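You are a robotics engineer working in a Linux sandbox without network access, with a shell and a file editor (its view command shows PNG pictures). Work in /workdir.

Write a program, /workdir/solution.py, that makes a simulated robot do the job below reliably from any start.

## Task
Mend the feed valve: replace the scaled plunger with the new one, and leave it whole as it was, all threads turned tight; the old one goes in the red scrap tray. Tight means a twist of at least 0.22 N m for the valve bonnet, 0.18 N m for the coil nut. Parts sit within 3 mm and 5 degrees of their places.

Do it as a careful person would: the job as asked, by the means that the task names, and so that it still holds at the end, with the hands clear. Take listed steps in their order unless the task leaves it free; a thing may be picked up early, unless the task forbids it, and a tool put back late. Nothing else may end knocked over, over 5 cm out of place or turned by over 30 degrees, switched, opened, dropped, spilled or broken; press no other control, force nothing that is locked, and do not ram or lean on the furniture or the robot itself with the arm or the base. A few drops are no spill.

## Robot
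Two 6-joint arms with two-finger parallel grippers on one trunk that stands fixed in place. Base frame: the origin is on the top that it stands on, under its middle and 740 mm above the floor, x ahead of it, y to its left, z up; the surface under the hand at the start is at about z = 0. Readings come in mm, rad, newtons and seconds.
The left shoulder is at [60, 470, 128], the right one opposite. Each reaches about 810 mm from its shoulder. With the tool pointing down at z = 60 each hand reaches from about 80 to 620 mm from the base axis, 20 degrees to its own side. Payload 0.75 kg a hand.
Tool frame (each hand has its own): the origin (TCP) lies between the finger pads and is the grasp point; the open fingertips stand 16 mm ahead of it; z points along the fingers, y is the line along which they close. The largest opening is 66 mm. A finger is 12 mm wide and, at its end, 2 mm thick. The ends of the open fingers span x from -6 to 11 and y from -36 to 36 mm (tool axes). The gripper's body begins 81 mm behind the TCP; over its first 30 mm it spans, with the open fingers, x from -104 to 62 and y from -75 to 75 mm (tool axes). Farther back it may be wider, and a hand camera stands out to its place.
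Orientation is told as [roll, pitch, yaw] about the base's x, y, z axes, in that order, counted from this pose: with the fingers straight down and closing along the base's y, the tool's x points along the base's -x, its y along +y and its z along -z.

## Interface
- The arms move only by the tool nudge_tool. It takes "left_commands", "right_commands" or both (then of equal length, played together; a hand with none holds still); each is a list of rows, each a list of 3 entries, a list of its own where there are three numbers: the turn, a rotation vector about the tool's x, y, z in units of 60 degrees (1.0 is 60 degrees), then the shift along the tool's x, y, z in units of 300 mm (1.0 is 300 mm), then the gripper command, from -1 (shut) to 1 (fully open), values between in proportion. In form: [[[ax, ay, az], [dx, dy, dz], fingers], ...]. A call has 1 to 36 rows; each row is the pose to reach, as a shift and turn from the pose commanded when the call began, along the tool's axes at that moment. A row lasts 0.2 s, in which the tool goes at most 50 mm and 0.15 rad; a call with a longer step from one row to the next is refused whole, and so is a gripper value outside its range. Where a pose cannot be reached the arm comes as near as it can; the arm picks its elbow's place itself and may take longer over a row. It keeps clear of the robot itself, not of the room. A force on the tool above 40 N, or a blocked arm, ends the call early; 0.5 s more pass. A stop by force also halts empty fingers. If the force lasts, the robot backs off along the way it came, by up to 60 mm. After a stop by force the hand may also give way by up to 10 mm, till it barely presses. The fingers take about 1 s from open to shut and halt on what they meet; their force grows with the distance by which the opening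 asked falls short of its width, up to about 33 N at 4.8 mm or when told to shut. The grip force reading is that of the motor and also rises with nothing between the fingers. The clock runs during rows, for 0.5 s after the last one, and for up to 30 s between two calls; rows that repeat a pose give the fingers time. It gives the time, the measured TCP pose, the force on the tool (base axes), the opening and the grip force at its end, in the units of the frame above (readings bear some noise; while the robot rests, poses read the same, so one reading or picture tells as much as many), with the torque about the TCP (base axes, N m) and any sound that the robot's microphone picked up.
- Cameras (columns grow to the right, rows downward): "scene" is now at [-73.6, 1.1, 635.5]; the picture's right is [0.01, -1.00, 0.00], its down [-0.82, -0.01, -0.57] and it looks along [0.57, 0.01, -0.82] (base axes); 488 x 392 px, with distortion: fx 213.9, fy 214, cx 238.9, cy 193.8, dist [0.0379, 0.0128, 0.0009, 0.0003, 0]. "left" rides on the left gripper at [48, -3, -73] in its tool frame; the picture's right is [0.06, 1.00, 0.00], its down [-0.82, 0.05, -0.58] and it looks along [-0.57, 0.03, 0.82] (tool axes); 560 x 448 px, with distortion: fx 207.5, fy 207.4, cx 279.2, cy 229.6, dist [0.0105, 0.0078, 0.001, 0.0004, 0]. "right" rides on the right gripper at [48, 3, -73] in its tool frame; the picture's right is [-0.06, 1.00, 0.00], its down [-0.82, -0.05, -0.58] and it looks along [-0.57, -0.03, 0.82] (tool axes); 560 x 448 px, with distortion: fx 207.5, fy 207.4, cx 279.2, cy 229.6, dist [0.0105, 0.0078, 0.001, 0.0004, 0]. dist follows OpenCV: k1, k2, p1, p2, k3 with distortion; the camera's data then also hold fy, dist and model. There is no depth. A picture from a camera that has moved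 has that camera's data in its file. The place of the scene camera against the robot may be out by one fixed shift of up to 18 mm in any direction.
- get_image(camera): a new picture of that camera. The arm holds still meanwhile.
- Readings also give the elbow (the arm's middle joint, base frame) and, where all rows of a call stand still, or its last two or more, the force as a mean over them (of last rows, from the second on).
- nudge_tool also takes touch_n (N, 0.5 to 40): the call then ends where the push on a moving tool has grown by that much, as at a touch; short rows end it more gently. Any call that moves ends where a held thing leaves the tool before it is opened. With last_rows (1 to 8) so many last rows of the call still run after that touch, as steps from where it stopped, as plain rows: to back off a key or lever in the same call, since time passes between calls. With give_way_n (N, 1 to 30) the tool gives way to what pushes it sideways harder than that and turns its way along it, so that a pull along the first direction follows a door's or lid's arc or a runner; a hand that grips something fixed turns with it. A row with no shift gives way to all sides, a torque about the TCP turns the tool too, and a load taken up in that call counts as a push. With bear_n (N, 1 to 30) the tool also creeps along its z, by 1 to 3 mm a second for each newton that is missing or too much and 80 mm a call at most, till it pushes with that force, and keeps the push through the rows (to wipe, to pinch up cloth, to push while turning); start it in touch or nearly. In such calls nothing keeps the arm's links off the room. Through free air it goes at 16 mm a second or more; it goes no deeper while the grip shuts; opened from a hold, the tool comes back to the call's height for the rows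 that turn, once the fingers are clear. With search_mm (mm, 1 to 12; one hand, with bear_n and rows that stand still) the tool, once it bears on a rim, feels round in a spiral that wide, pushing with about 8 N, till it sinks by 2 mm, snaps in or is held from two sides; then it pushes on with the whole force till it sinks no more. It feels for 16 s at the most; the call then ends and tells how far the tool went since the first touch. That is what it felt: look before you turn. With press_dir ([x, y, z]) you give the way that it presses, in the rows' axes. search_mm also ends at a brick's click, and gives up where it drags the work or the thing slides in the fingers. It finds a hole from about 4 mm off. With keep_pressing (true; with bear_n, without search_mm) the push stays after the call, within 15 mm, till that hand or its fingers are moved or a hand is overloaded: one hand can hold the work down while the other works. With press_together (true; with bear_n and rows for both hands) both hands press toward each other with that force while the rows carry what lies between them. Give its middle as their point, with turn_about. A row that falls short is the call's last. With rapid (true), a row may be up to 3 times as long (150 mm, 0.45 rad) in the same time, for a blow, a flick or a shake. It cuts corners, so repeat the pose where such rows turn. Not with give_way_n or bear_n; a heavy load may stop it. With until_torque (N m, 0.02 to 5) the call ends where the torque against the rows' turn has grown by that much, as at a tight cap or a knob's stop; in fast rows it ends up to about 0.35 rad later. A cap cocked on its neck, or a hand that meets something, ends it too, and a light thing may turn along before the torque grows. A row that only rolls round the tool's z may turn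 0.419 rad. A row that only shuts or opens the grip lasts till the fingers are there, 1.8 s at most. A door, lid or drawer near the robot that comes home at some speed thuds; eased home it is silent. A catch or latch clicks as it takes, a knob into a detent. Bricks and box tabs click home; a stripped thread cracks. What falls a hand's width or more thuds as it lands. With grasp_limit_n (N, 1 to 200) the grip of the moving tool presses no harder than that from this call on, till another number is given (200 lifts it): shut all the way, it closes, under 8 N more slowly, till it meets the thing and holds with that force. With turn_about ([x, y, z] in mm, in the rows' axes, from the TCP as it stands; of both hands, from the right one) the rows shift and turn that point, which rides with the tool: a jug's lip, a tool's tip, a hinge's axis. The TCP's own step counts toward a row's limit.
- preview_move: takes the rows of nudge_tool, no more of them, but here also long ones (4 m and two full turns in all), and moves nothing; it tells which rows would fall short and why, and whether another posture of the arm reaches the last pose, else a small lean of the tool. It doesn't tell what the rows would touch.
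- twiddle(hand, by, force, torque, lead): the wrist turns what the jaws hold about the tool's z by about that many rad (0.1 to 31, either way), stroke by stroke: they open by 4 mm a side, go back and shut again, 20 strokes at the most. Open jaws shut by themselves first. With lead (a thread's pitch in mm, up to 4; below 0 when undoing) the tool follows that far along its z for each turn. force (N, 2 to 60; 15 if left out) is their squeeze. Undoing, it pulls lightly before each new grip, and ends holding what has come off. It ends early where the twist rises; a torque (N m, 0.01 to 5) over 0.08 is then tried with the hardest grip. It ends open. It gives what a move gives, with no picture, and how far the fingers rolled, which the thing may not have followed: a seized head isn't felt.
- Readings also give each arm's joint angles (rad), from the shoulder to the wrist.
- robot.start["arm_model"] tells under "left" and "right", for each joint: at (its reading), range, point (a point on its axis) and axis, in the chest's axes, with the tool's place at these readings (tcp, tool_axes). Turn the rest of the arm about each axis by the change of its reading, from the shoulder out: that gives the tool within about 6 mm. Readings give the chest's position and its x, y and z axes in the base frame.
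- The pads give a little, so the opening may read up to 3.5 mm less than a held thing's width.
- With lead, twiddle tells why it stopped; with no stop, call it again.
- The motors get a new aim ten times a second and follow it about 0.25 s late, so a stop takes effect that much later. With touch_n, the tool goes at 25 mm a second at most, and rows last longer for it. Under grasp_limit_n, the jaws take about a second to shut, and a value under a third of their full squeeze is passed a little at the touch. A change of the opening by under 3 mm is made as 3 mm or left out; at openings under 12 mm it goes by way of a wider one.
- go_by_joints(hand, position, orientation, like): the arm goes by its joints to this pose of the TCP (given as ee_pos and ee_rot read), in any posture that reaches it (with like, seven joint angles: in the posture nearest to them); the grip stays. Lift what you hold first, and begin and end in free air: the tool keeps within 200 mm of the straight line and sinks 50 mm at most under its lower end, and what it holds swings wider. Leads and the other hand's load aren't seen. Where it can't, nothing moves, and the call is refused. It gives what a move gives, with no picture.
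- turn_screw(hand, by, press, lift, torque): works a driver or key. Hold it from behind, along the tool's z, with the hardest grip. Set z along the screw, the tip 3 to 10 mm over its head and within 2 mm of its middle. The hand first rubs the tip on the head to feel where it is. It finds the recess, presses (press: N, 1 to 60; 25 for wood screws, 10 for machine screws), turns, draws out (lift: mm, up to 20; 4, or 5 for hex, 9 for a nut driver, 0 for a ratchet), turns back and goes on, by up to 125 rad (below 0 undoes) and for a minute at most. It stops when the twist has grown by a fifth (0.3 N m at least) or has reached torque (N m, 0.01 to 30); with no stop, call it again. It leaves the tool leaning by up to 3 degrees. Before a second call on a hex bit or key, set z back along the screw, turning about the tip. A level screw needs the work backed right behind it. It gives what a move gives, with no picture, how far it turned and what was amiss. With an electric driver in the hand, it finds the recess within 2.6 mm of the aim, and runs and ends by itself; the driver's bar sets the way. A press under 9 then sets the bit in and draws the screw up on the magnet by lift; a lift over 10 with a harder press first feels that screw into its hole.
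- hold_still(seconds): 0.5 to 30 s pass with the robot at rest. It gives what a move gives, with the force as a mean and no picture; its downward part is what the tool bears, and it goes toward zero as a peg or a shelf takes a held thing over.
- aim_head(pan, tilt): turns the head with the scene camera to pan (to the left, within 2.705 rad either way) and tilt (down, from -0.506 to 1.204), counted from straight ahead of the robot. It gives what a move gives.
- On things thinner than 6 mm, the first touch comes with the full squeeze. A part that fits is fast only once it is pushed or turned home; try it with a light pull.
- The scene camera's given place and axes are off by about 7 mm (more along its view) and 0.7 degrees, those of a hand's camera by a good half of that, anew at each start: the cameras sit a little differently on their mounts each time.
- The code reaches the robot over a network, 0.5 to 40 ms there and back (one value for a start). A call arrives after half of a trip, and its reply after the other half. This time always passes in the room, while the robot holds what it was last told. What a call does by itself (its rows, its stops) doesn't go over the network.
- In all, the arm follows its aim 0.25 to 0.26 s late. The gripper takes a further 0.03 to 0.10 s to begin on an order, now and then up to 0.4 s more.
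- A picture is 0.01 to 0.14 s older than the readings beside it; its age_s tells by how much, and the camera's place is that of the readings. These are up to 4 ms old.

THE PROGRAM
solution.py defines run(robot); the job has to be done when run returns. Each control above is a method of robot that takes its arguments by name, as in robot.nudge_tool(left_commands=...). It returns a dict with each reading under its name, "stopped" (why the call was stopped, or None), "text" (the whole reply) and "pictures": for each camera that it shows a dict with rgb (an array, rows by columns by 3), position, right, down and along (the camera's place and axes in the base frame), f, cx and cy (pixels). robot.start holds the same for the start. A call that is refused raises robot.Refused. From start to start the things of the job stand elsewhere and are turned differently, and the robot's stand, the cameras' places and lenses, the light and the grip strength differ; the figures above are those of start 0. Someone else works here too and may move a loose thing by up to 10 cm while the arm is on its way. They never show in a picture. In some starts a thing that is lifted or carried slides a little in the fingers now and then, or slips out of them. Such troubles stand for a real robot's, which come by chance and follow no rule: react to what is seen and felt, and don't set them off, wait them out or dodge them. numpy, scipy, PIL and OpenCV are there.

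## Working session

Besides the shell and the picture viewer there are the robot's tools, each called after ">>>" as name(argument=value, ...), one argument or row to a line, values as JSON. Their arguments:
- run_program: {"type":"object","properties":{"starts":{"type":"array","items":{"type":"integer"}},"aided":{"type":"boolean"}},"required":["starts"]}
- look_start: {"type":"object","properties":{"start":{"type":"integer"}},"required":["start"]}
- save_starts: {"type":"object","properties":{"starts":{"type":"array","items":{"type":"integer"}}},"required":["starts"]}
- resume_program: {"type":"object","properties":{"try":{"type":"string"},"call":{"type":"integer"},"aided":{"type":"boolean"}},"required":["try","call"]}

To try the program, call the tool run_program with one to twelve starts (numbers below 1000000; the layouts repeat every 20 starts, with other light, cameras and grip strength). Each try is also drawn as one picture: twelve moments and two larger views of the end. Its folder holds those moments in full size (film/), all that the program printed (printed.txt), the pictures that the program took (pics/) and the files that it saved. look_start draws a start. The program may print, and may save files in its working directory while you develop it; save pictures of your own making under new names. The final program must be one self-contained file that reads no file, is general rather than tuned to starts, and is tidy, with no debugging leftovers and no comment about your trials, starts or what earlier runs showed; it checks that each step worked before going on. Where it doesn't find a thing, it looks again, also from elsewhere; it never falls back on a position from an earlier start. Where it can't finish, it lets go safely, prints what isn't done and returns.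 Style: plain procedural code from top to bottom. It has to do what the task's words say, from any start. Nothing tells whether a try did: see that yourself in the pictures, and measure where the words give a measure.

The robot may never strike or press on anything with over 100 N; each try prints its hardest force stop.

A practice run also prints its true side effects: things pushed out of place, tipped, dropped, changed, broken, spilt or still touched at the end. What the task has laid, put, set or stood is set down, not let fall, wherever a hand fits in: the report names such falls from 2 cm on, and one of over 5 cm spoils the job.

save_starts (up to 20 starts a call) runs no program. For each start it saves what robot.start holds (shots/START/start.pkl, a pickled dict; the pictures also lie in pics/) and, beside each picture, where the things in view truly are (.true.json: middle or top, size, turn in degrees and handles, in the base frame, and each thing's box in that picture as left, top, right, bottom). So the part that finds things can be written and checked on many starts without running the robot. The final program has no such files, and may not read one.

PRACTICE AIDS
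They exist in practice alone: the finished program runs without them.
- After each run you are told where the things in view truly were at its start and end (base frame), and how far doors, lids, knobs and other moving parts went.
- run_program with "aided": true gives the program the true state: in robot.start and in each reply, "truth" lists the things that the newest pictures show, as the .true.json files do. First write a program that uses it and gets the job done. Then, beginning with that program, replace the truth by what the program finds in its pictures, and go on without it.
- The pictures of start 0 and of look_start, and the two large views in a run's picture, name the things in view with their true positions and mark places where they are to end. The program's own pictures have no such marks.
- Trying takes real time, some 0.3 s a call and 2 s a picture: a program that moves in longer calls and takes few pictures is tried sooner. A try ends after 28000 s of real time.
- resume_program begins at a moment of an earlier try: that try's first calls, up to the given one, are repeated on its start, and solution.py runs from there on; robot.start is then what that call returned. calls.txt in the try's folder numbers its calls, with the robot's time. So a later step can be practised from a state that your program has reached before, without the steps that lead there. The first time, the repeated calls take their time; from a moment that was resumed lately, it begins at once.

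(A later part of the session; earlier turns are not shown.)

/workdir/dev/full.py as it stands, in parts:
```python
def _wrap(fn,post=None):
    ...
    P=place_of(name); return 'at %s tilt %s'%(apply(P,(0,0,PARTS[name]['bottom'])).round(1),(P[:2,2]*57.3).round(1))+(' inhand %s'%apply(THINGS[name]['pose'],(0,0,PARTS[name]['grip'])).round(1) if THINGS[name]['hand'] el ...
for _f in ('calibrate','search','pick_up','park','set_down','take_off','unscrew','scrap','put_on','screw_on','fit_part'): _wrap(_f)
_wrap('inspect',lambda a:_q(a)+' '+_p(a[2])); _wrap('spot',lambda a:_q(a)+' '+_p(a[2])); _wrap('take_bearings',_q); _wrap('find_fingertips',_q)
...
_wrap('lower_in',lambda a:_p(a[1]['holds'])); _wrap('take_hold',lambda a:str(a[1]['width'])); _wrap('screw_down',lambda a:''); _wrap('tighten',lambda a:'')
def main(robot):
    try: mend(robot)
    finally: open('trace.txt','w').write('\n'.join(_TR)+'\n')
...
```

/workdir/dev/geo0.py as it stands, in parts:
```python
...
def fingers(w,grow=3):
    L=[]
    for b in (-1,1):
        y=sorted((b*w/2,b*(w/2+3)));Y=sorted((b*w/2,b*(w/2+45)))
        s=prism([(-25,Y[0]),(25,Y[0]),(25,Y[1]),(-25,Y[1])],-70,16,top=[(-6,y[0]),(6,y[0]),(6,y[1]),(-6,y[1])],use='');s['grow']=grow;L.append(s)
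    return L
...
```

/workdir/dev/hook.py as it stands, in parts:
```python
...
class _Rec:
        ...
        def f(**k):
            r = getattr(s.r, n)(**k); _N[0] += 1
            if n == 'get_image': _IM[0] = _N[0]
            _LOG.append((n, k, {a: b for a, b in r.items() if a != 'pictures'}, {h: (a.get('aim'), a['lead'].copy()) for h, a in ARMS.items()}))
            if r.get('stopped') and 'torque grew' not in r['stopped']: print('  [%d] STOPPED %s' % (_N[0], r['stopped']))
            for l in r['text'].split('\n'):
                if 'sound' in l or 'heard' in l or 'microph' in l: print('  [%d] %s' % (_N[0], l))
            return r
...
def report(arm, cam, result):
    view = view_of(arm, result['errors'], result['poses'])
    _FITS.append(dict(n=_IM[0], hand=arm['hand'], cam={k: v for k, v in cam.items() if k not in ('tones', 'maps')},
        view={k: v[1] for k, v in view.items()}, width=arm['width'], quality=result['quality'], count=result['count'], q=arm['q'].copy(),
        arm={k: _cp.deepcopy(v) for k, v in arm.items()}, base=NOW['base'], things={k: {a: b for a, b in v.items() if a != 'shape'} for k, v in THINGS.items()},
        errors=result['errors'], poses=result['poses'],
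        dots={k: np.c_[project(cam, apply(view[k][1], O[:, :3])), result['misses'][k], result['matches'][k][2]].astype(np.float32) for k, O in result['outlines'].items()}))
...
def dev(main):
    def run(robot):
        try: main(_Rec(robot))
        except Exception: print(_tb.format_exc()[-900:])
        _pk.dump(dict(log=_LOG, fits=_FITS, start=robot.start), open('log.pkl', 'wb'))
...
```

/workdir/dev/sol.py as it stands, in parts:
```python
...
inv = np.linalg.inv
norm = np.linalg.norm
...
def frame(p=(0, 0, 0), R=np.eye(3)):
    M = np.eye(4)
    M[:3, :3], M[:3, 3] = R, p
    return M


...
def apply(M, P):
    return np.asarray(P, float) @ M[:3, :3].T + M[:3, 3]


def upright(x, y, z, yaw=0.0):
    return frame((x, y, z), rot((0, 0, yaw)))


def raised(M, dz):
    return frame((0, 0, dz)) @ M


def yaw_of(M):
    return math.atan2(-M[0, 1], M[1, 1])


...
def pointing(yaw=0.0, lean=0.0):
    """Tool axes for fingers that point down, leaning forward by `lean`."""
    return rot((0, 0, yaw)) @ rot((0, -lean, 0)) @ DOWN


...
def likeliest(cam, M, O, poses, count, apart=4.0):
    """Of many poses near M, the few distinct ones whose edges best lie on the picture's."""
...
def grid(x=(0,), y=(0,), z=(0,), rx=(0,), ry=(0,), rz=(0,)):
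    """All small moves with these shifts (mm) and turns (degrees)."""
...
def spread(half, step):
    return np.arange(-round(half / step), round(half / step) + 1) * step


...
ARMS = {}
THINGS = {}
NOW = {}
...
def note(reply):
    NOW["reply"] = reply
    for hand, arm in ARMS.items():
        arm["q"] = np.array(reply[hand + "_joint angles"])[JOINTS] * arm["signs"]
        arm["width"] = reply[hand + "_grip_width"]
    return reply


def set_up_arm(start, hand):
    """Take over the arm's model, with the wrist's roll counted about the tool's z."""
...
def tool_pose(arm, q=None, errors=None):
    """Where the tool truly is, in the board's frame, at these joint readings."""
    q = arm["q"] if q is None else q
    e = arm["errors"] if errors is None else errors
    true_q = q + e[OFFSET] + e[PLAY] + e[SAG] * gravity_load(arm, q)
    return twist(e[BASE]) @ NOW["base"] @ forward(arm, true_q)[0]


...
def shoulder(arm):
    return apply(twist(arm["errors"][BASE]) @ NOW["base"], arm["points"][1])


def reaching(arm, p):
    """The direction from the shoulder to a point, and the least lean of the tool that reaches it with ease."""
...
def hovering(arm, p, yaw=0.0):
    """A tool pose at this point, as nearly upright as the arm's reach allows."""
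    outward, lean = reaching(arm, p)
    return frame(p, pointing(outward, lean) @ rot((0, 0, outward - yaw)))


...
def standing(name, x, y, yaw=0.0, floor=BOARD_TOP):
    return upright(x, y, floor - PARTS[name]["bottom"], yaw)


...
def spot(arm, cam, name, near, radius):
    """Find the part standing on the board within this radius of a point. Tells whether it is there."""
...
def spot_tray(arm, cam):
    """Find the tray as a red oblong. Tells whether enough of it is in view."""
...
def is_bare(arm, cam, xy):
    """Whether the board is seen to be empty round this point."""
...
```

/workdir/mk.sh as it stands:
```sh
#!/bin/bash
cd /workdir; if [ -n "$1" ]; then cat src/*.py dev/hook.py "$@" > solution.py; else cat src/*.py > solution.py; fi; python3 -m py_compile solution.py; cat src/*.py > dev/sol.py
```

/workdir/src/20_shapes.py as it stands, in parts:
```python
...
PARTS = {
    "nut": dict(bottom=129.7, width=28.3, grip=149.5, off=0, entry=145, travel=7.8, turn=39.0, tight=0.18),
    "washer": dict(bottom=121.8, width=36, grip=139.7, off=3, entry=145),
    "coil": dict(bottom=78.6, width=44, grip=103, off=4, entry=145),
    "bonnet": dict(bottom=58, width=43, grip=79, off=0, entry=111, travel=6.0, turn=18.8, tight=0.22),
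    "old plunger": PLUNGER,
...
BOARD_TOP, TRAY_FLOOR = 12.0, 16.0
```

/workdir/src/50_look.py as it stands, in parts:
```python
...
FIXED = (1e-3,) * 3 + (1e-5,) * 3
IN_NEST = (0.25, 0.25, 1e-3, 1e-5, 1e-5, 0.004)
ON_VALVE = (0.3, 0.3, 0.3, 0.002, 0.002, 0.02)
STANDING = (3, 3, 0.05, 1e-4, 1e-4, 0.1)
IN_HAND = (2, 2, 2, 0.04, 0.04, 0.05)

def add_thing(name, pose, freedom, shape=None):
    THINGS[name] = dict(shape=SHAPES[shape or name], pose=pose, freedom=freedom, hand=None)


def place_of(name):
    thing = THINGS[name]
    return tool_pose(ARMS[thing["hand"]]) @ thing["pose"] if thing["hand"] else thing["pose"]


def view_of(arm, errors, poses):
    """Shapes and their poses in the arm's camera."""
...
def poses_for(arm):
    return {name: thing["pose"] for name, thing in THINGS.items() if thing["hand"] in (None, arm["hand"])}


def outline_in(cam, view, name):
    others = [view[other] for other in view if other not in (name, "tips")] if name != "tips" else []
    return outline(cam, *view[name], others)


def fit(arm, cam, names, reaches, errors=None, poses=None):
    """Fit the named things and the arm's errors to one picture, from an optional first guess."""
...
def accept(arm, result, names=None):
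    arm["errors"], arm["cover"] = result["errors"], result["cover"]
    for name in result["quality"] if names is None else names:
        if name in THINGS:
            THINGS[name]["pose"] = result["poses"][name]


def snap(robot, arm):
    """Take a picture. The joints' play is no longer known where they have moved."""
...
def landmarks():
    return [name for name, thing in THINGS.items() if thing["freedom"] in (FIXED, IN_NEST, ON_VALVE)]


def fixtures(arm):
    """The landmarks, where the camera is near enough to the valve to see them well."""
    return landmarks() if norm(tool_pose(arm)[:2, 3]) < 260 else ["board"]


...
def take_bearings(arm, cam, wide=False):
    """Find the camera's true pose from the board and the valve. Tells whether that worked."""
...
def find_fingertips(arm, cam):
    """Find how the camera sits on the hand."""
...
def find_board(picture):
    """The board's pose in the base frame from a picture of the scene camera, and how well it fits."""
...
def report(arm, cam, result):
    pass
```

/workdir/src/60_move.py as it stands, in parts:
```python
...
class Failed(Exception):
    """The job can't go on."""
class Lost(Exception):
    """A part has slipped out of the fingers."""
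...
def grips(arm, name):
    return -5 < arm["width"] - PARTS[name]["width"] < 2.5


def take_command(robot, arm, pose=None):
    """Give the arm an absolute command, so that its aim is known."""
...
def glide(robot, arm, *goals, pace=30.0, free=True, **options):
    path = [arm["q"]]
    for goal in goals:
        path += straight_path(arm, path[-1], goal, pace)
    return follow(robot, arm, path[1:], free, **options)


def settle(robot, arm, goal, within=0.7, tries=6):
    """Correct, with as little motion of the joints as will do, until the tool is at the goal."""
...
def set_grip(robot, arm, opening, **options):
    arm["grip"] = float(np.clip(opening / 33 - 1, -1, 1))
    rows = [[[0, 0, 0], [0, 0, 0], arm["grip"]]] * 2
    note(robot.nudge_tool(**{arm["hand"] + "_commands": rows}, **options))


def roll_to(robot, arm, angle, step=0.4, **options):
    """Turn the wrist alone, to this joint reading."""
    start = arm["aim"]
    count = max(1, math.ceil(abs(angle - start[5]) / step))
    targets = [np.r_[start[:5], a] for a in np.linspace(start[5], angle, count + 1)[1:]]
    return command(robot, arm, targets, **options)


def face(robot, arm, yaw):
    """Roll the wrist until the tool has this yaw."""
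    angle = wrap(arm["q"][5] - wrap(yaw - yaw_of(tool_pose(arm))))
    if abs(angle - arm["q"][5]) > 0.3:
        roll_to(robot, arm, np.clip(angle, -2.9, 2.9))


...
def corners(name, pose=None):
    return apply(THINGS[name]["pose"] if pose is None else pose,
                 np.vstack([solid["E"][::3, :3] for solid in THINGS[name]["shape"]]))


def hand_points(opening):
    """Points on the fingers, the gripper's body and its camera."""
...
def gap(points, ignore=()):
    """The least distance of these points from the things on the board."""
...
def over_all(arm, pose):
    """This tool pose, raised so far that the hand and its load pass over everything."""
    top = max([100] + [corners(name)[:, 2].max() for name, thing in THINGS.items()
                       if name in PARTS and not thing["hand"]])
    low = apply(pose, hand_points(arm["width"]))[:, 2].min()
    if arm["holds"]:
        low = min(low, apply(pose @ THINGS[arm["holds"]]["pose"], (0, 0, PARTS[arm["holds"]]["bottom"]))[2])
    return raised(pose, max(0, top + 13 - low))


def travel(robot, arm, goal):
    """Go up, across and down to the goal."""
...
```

```bash
cd /workdir && cp -r src /tmp/src_026 && python3 - <<'E'
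p='src/20_shapes.py'; s=open(p).read()
s=s.replace('"nut": dict(bottom=129.7, width=28.3, grip=149.5,','"nut": dict(bottom=129.7, width=28.3, grip=148.5,')
s=s.replace('"washer": dict(bottom=121.8, width=36, grip=139.7,','"washer": dict(bottom=121.8, width=36, grip=138.8,')
open(p,'w').write(s)
p='src/50_look.py'; s=open(p).read()
s=s.replace('''STANDING = (3, 3, 0.05, 1e-4, 1e-4, 0.1)
''','''ON_AXIS = (0.4, 0.4, 3, 0.002, 0.002, 0.05)
IN_BORE = (1.5, 1.5, 0.5, 0.03, 0.03, 0.01)
STANDING = (3, 3, 0.05, 1e-4, 1e-4, 0.1)
''')
open(p,'w').write(s)
p='src/60_move.py'; s=open(p).read()
s=s.replace('''    if arm["holds"]:
        low = min(low, apply(pose @ THINGS[arm["holds"]]["pose"], (0, 0, PARTS[arm["holds"]]["bottom"]))[2])
''','''    if arm["holds"]:
        low = min(low, corners(arm["holds"], pose @ THINGS[arm["holds"]]["pose"])[:, 2].min() - 4)
''')
s+='''def withdraw(robot, arm):
    """Raise the hand clear of everything and turn its camera to the front."""
    glide(robot, arm, over_all(arm, raised(tool_pose(arm), 5)), pace=12)
    face(robot, arm, 0.0)


'''
open(p,'w').write(s)
E
cat > src/70_handle.py <<'E'
# ---------------------------------------------------------------- looking about

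def side(arm):
    return 1 if arm["hand"] == "left" else -1


def rest_pose(arm):
    return NOW["base"] @ frame((250, 310 * side(arm), 250), pointing())


def call_in(robot, arm):
    """Send the other arm out of the way."""
    for other in ARMS.values():
        if other is not arm and norm(tool_pose(other)[:3, 3] - rest_pose(other)[:3, 3]) > 40:
            travel(robot, other, rest_pose(other))


def calibrate(robot, arm):
    """Learn the arm's errors from pictures of the valve, taken in four postures."""
    s = side(arm)
    views = [frame((-40, 130 * s, 200), pointing(0, -0.15)), hovering(arm, (-60, 20 * s, 200)),
             frame((-40, 90 * s, 180), pointing(-s, 0.3)), hovering(arm, (-10, 0, 185))]
    good, mounted = 0, False
    for view in views + views[:2]:
        glide(robot, arm, view)
        cam = snap(robot, arm)
        mounted = mounted or find_fingertips(arm, cam)
        good += take_bearings(arm, cam, wide=not good) or take_bearings(arm, cam, wide=True)
        if good >= 4 and mounted:
            return
    raise Failed(f"the {arm['hand']} hand's camera could not make out the valve")


def lookouts(arm, near):
    """Places from which to look for a thing that was last near this point."""
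    offsets = [(10, 0), (70, 60), (70, -60), (-20, 130), (-20, -130), (110, 0), (60, 200), (60, -200)]
    for offset in offsets:
        p = np.r_[np.clip(np.add(near, offset), (-110, -350), (130, 350)), 180]
        if reaching(arm, p)[1] < 0.5 and norm(p[:2] - shoulder(arm)[:2]) > 170:
            yield hovering(arm, p)


def search(robot, arm, name, near):
    """Look from one place after another until the thing is found."""
    for pose in lookouts(arm, near):
        travel(robot, arm, pose)
        cam = snap(robot, arm)
        take_bearings(arm, cam)
        if spot_tray(arm, cam) if name == "tray" else spot(arm, cam, name, near, 300):
            return
    raise Failed(f"the {name} was not found")


def displacements(name):
    """The ways in which a part may be off its supposed pose: slid in the fingers, shifted or raised."""
    thing = THINGS[name]
    if thing["hand"]:
        return grid(spread(9, 1.5), z=np.arange(-6, 40, 1.5), ry=spread(20, 5))
    if thing["freedom"] == STANDING:
        return grid(spread(12, 1.5), spread(12, 1.5))
    return grid(spread(2, 1), spread(2, 1), np.arange(-9, 30, 1.5))


def inspect(robot, arm, name, freedom=None):
    """Take a picture and fit the part together with the landmarks. Tells whether it is there."""
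    thing = THINGS[name]
    usual, thing["freedom"] = thing["freedom"], freedom or thing["freedom"]
    cam = snap(robot, arm)
    names = [other for other in fixtures(arm) if other != name] + [name]
    result = fit(arm, cam, names, (3, 2, 1.5, 1, 1))
    enough = 0.3 if "plunger" in name else 0.5
    if result["quality"][name] < enough + 0.25 and result["count"][name]:
        view = view_of(arm, arm["errors"], poses_for(arm))
        M, pose = view[name][1], thing["pose"]
        for guess in likeliest(cam, M, outline_in(cam, view, name), M @ inv(pose) @ displacements(name) @ pose, 3):
            other = fit(arm, cam, names, (3, 2, 1.5, 1, 1), poses={name: pose @ inv(M) @ guess})
            if other["quality"][name] > result["quality"][name] + 0.1:
                result = other
    thing["freedom"] = usual
    report(arm, cam, result)
    if result["quality"][name] < enough:
        return False
    accept(arm, result)
    return True


# ---------------------------------------------------------------- parts on the board

def grasp_pose(name, R):
    part = PARTS[name]
    return frame(apply(THINGS[name]["pose"], (0, 0, part["grip"])) - R[:, 0] * part["off"], R)


def opening_for(name):
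    return min(66, PARTS[name]["width"] + 20)


def grasp_axes(arm, name):
    """Tool axes with which to take an upright part, and with which the hand also reaches the valve."""
    pose = THINGS[name]["pose"]
    outward, lean = reaching(arm, apply(pose, (0, 0, PARTS[name]["grip"] + 55)))
    if name == "coil":
        return pointing(yaw_of(pose), lean)
    if "plunger" in name:
        lean = max(lean, reaching(arm, (0, 0, 155))[1])
    elif THINGS[name]["freedom"] != STANDING:
        return pointing()

    def cost(yaw):
        room = gap(apply(grasp_pose(name, pointing(yaw, lean)), hand_points(opening_for(name))), [name])
        return abs(yaw - (outward if lean else 0)) + max(0, 10 - room)

    return pointing(min(spread(1.5, 0.25), key=cost), lean)


def take_hold(robot, arm, name):
    """Shut the fingers on the part. Tells whether they have it."""
    set_grip(robot, arm, 0)
    if not grips(arm, name):
        set_grip(robot, arm, opening_for(name))
        return False
    thing = THINGS[name]
    thing.update(pose=inv(tool_pose(arm)) @ thing["pose"], hand=arm["hand"], freedom=IN_HAND)
    arm["holds"] = name
    return True


def give_up_hold(arm, pose, freedom):
    THINGS[arm["holds"]].update(pose=pose, hand=None, freedom=freedom)
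    arm["holds"] = None


def let_go(robot, arm, pose, freedom):
    """Stop pressing and open the fingers. The part then has this pose."""
    name = arm["holds"]
    give_up_hold(arm, pose, freedom)
    take_command(robot, arm)
    set_grip(robot, arm, PARTS[name]["width"] + 14)


def pick_up(robot, arm, name):
    """Take a part that stands on the board, wherever it is by now."""
    thing = THINGS[name]
    set_grip(robot, arm, opening_for(name))
    for _ in range(6):
        R = grasp_axes(arm, name)
        travel(robot, arm, raised(grasp_pose(name, R), 75 if name == "bonnet" else 55))
        expected = thing["pose"][:2, 3]
        if not spot(arm, snap(robot, arm), name, expected, 130):
            search(robot, arm, name, expected)
            continue
        if norm(thing["pose"][:2, 3] - expected) > 6:
            continue
        R = grasp_axes(arm, name) if name == "coil" else R
        glide(robot, arm, raised(grasp_pose(name, R), 25), grasp_pose(name, R), pace=12)
        if inspect(robot, arm, name):
            settle(robot, arm, grasp_pose(name, R), 0.9)
            if take_hold(robot, arm, name):
                inspect(robot, arm, name)
                return
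    raise Failed(f"the {name} could not be picked up")


def carrying(arm, base, dz=0.0, yaw=None):
    """The tool pose that holds its part upright in this frame, raised by dz. A round part keeps its turn."""
    name = arm["holds"]
    if name == "coil":
        yaw = 0.0
    elif yaw is None:
        yaw = yaw_of(place_of(name))
    else:
        yaw += yaw_of(place_of(name)) - yaw_of(tool_pose(arm))
    return base @ upright(0, 0, dz, yaw) @ inv(THINGS[name]["pose"])


def free_places(arm):
    """Places on the board for the held part, the handiest first."""
    name, home = arm["holds"], shoulder(arm)[:2]
    others = [thing["pose"][:2, 3] for other, thing in THINGS.items()
              if other in PARTS and thing["freedom"] == STANDING]
    cells = [np.array((x, y)) for x in spread(120, 15) for y in spread(375, 15)]
    for xy in sorted(cells, key=lambda xy: norm(xy) + 0.5 * norm(xy - home)):
        if abs(xy[1]) < 125 or not 240 < norm(xy - home) < 530 or any(norm(xy - other) < 85 for other in others):
            continue
        pose = carrying(arm, standing(name, *xy))
        if gap(np.array([[*xy, 18]])) > 48 and gap(apply(pose, hand_points(opening_for(name)))) > 18:
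            yield xy


def set_down(robot, arm, xy, floor=BOARD_TOP):
    """Lower the held part until it stands at this point, let go and rise."""
    name = arm["holds"]
    base = standing(name, *xy, floor=floor)
    glide(robot, arm, carrying(arm, base, 15))
    inspect(robot, arm, name)
    glide(robot, arm, carrying(arm, base, -3), pace=4, free=False)
    P = place_of(name)
    x, y = apply(P, (0, 0, PARTS[name]["bottom"]))[:2]
    let_go(robot, arm, standing(name, x, y, yaw_of(P), floor), STANDING)
    glide(robot, arm, raised(tool_pose(arm), 30), pace=12)


def park(robot, arm):
    """Set the held part on an empty place of the board."""
    name, taken = arm["holds"], []
    for xy in free_places(arm):
        if any(norm(xy - other) < 60 for other in taken):
            continue
        travel(robot, arm, over_all(arm, carrying(arm, standing(name, *xy))))
        if is_bare(arm, snap(robot, arm), xy):
            return set_down(robot, arm, xy)
        taken.append(xy)
        inspect(robot, arm, name)
    raise Failed(f"there is no room on the board for the {name}")


def scrap(robot, arm):
    """Stand the held plunger in the tray."""
    name = arm["holds"]
    for _ in range(4):
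        xy = THINGS["tray"]["pose"][:2, 3]
        travel(robot, arm, over_all(arm, carrying(arm, standing(name, *xy, floor=TRAY_FLOOR))))
        if not spot_tray(arm, snap(robot, arm)):
            search(robot, arm, "tray", xy)
            xy = THINGS["tray"]["pose"][:2, 3]
            travel(robot, arm, over_all(arm, carrying(arm, standing(name, *xy, floor=TRAY_FLOOR))))
        if norm(THINGS["tray"]["pose"][:2, 3] - xy) < 15:
            return set_down(robot, arm, xy, TRAY_FLOOR)
    raise Failed("the tray does not stay in its place")


E
cat > src/80_job.py <<'E'
# ---------------------------------------------------------------- parts on the valve

STROKE = 2.6


def valve():
    return THINGS["body"]["pose"]


def seated(name):
    return IN_BORE if "plunger" in name else ON_VALVE


def height_of(name):
    """How far the part is above its place in the valve."""
    bottom = PARTS[name]["bottom"]
    return apply(place_of(name), (0, 0, bottom))[2] - bottom


def check_on_valve(robot, arm, name):
    """Look whether the part is on the valve, if need be from higher up too. Returns its height, or None."""
    thing = THINGS[name]
    for attempt in range(2):
        if attempt:
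            withdraw(robot, arm)
            glide(robot, arm, over_all(arm, hovering(arm, (5, 0, 150))))
        if inspect(robot, arm, name, IN_BORE if "plunger" in name else ON_AXIS):
            height = height_of(name)
            if height < (1.5 if "turn" in PARTS[name] else 5):
                thing["pose"] = raised(thing["pose"], -height)
            return height_of(name)
    return None


def straddle(robot, arm, name, R):
    """Bring the open fingers down round a part of the valve."""
    set_grip(robot, arm, min(66, PARTS[name]["width"] + 16))
    travel(robot, arm, over_all(arm, grasp_pose(name, R)))
    if check_on_valve(robot, arm, name) is None:
        raise Failed(f"the {name} is not seen on the valve")
    settle(robot, arm, over_all(arm, grasp_pose(name, R)), 1.5)
    glide(robot, arm, grasp_pose(name, R), pace=12)
    inspect(robot, arm, name)
    settle(robot, arm, grasp_pose(name, R), 0.9)


def new_stroke(robot, arm, name, height, roll):
    """Open, roll the wrist back and take the threaded part again."""
    part = PARTS[name]
    THINGS[name]["pose"] = raised(valve(), height)
    for attempt in range(3):
        set_grip(robot, arm, part["width"] + 10)
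        if attempt or norm(tool_pose(arm)[:2, 3] - valve()[:2, 3]) > 4.5 or tool_pose(arm)[2, 2] > -0.997:
            withdraw(robot, arm)
            straddle(robot, arm, name, pointing())
        roll_to(robot, arm, roll)
        settle(robot, arm, grasp_pose(name, pointing(yaw_of(tool_pose(arm)))), 1.2, 4)
        set_grip(robot, arm, 0)
        if grips(arm, name):
            return
    raise Failed(f"the fingers do not get a grip on the {name}")


def look_at_thread(robot, arm, name, height):
    """Open, turn the camera to the front and measure how high the part is on its thread."""
    set_grip(robot, arm, PARTS[name]["width"] + 14)
    if norm(tool_pose(arm)[:2, 3] - valve()[:2, 3]) > 4.5:
        withdraw(robot, arm)
    face(robot, arm, 0.0)
    THINGS[name]["pose"] = raised(valve(), height)
    height = check_on_valve(robot, arm, name)
    if height is None:
        raise Failed(f"the {name} is not seen on the valve")
    return height


def unscrew(robot, arm, name):
    """Turn the part out until it only rests on the end of its thread."""
    part = PARTS[name]
    height, pitch = min(part["travel"], height_of(name)), part["travel"] / part["turn"]
    for _ in range(3):
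        for _ in range(math.ceil(((part["travel"] - height) / pitch + 1.5) / (2 * STROKE))):
            new_stroke(robot, arm, name, height, STROKE)
            if roll_to(robot, arm, STROKE - 0.6, 0.1) and roll_to(robot, arm, -STROKE):
                height = min(part["travel"], height + 2 * STROKE * pitch)
        height = look_at_thread(robot, arm, name, height)
        if height > part["travel"] - 1.5:
            return
    raise Failed(f"the {name} does not come off its thread")


def lift_off(robot, arm, name, R):
    """Take the part between the fingers and draw it up until it is clear. Tells whether it came."""
    part = PARTS[name]
    start, clear = height_of(name), part["entry"] - part["bottom"] + 12
    settle(robot, arm, grasp_pose(name, R), 0.9)
    if not take_hold(robot, arm, name):
        return False
    inspect(robot, arm, name)
    glide(robot, arm, carrying(arm, valve(), start + 12), pace=3, free=False)
    if height_of(name) < start + 4:
        let_go(robot, arm, raised(valve(), start), seated(name))
        return False
    for _ in range(3):
        glide(robot, arm, carrying(arm, valve(), max(clear, height_of(name) + 15)), pace=7)
        if inspect(robot, arm, name) and height_of(name) > clear - 6:
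            break
    return True


def take_off(robot, arm, name):
    R = grasp_axes(arm, name)
    for _ in range(3):
        straddle(robot, arm, name, R)
        if "turn" in PARTS[name]:
            unscrew(robot, arm, name)
        if lift_off(robot, arm, name, R):
            return
    raise Failed(f"the {name} does not come off")


def lower_in(robot, arm, seat):
    """Lower the held part in short steps. Tells whether it reached the seat's height."""
    name = arm["holds"]
    while True:
        before = height_of(name)
        aim = max(before - 12, seat - 2.5)
        glide(robot, arm, carrying(arm, valve(), aim), pace=3, free=False)
        if aim < seat and height_of(name) < seat + 2:
            return True
        if before - height_of(name) < 0.45 * (before - aim):
            return False


def put_on(robot, arm):
    """Bring the held part over the valve and lower it onto its seat, or onto the start of its thread."""
    name = arm["holds"]
    part = PARTS[name]
    seat, hover = part.get("travel", 0.0), part["entry"] - part["bottom"] + 4
    outward, lean = reaching(arm, (0, 0, 155))
    yaw = outward if "plunger" in name and lean else 0.0
    glide(robot, arm, over_all(arm, tool_pose(arm)))
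    inspect(robot, arm, name)
    travel(robot, arm, over_all(arm, carrying(arm, valve(), hover, yaw)))
    inspect(robot, arm, name)
    for attempt in range(9):
        shift = 1.3 * (attempt > 1) * np.array([math.cos(2.4 * attempt), math.sin(2.4 * attempt), 0])
        centre = frame(shift) @ valve()
        settle(robot, arm, carrying(arm, centre, hover), 1.0)
        inspect(robot, arm, name)
        settle(robot, arm, carrying(arm, centre, hover), 0.6)
        arrived = lower_in(robot, arm, seat)
        inspect(robot, arm, name)
        if height_of(name) < seat + (3.5 if arrived else 1.5):
            return
        hover = height_of(name) + 4
        glide(robot, arm, carrying(arm, valve(), hover + 2), pace=4)
    raise Failed(f"the {name} does not go into its place")


def twist_felt(arm):
    return NOW["reply"][arm["hand"] + "_ft_torque"][2]


def screw_down(robot, arm, name, height):
    """Turn the part down its thread until it meets its seat, and return the twist of free turning."""
    part = PARTS[name]
    pitch = part["travel"] / part["turn"]
    left, felt = height / pitch, []
    while left > -2.5 * STROKE:
        if arm["q"][5] > STROKE - 0.1 or not grips(arm, name):
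            new_stroke(robot, arm, name, max(0, left) * pitch - 0.5, -STROKE)
        start, fast = arm["q"][5], left > 2
        end = min(STROKE, start + left - 1.5) if fast else STROKE
        free = roll_to(robot, arm, end, 0.25 if fast else 0.05, until_torque=0.1)
        left -= arm["q"][5] - start
        if free:
            felt.append(twist_felt(arm))
        elif left < 0.25 * part["turn"] or not felt:
            break
    return float(np.median(felt or [0.12]))


def tighten(robot, arm, name, idle):
    """Turn on in small steps until the twist is well above that of free turning. Returns the excess."""
    felt, wanted = [idle], 2.1 * PARTS[name]["tight"]
    if arm["q"][5] > STROKE - 1.0 or not grips(arm, name):
        new_stroke(robot, arm, name, 0.0, 0.0)
    for _ in range(40):
        held = roll_to(robot, arm, arm["aim"][5] + (0.02 if felt[-1] - idle > 0.2 else 0.04))
        felt.append(twist_felt(arm))
        if min(felt[-2:]) - idle > wanted or not held or arm["q"][5] > 2.9:
            break
    return max(map(min, zip(felt, felt[1:]))) - idle


def screw_on(robot, arm):
    """Turn the held part, which rests on the start of its thread, down and tight."""
    name = arm["holds"]
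    height = PARTS[name]["travel"]
    on_axis = norm(apply(THINGS[name]["pose"], (0, 0, PARTS[name]["grip"]))) < 3
    if on_axis and tool_pose(arm)[2, 2] < -0.997:
        give_up_hold(arm, valve(), ON_VALVE)
    else:
        let_go(robot, arm, raised(valve(), height), ON_VALVE)
    for _ in range(3):
        reached = tighten(robot, arm, name, screw_down(robot, arm, name, height))
        height = look_at_thread(robot, arm, name, 0.0)
        print(f"{name}: twist {reached:.2f} N m, {height:.1f} mm above its place")
        if reached > 1.4 * PARTS[name]["tight"] and height < 3:
            return
    raise Failed(f"the {name} does not turn tight")


def install(robot, arm):
    """Put the held part into its place in the valve."""
    name = arm["holds"]
    put_on(robot, arm)
    if "turn" in PARTS[name]:
        screw_on(robot, arm)
        return withdraw(robot, arm)
    let_go(robot, arm, upright(*valve()[:2, 3], 0, yaw_of(place_of(name))), seated(name))
    glide(robot, arm, over_all(arm, tool_pose(arm)), pace=12)
    height = check_on_valve(robot, arm, name)
    if height is None or height > 1:
        raise Lost(name)


# ---------------------------------------------------------------- the job

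def find_again(robot, arm, name):
    """Look for a part that has slipped out or has not stayed in its place: on the valve, then on the board."""
    last = place_of(name)
    if arm["holds"]:
        give_up_hold(arm, last, STANDING)
    set_grip(robot, arm, opening_for(name))
    withdraw(robot, arm)
    thing = THINGS[name]
    if norm(last[:2, 3]) < 30:
        thing.update(pose=upright(0, 0, PARTS[name].get("travel", 0), yaw_of(last)), freedom=seated(name))
        if check_on_valve(robot, arm, name) is not None:
            return
    thing.update(pose=standing(name, *last[:2, 3], yaw_of(last)), freedom=STANDING)
    search(robot, arm, name, last[:2, 3])


def move_part(robot, arm, name, deliver):
    """Take the part from where it is and deliver it. If it gets lost on the way, begin anew."""
    call_in(robot, arm)
    for _ in range(4):
        try:
            if THINGS[name]["freedom"] == STANDING:
                pick_up(robot, arm, name)
            else:
                take_off(robot, arm, name)
            return deliver(robot, arm)
        except Lost:
            print(f"the {name} is not where it should be; looking for it")
            find_again(robot, arm, name)
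    raise Failed(f"the {name} keeps slipping out")


def get_ready(robot):
    """Find the board, the tray and the new plunger, and calibrate both arms."""
    for hand in ("left", "right"):
        set_up_arm(robot.start, hand)
    note(robot.start)
    NOW["base"] = inv(find_board(robot.start["pictures"]["scene"]))
    add_thing("board", np.eye(4), FIXED)
    add_thing("body", np.eye(4), IN_NEST)
    for name in ("old plunger", "bonnet", "coil", "washer", "nut"):
        add_thing(name, np.eye(4), seated(name))
    for arm in ARMS.values():
        take_command(robot, arm, rest_pose(arm))
    for arm in sorted(ARMS.values(), key=lambda arm: -norm(shoulder(arm))):
        call_in(robot, arm)
        calibrate(robot, arm)
        if arm["hand"] == "left":
            search(robot, arm, "tray", (40, 200))
        else:
            add_thing("new plunger", standing("new plunger", 0, -500), STANDING)
            search(robot, arm, "new plunger", (-70, -120))


def nearest_arm(*names):
    """The arm that reaches all these things most easily."""
    return min(ARMS.values(), key=lambda arm: max(norm(shoulder(arm)[:2] - place_of(name)[:2, 3]) for name in names))


def mend(robot):
    get_ready(robot)
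    arm = nearest_arm("body")
    for name in ("nut", "washer", "coil", "bonnet"):
        move_part(robot, arm, name, park)
    move_part(robot, nearest_arm("body", "tray"), "old plunger", scrap)
    move_part(robot, nearest_arm("body", "new plunger"), "new plunger", install)
    for name in ("bonnet", "coil", "washer", "nut"):
        move_part(robot, arm, name, install)
    travel(robot, arm, rest_pose(arm))
E
python3 - <<'E'
p='/workdir/dev/full.py'; s=open(p).read()
s=s.replace("'screw_on','fit_part')","'screw_on','install','find_again','withdraw')")
s=s.replace("def main(robot):","""def _miss(a):
    M=tool_pose(a[1]); return str((a[2][:3,3]-M[:3,3]).round(1))
_wrap('settle',_miss); _wrap('check_on_valve',lambda a:'')
def main(robot):""")
open(p,'w').write(s)
p='/workdir/dev/hook.py'; s=open(p).read()
s=s.replace("except Exception: print(_tb.format_exc()[-900:])","except Failed as e: print('FAILED', e, [f.name for f in _tb.extract_tb(e.__traceback__) if f.name not in ('g','run','main')])\n        except Exception: print(_tb.format_exc()[-900:])")
s=s.replace("if k not in ('tones', 'maps')","if k not in ('tones', 'maps', 'tints', 'free')")
open(p,'w').write(s)
E
./mk.sh dev/full.py; df -h /workdir | tail -1; du -sh runs
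```

```text
/dev/vda        252G  2.9G   79G   4% /
1.4G	runs
```

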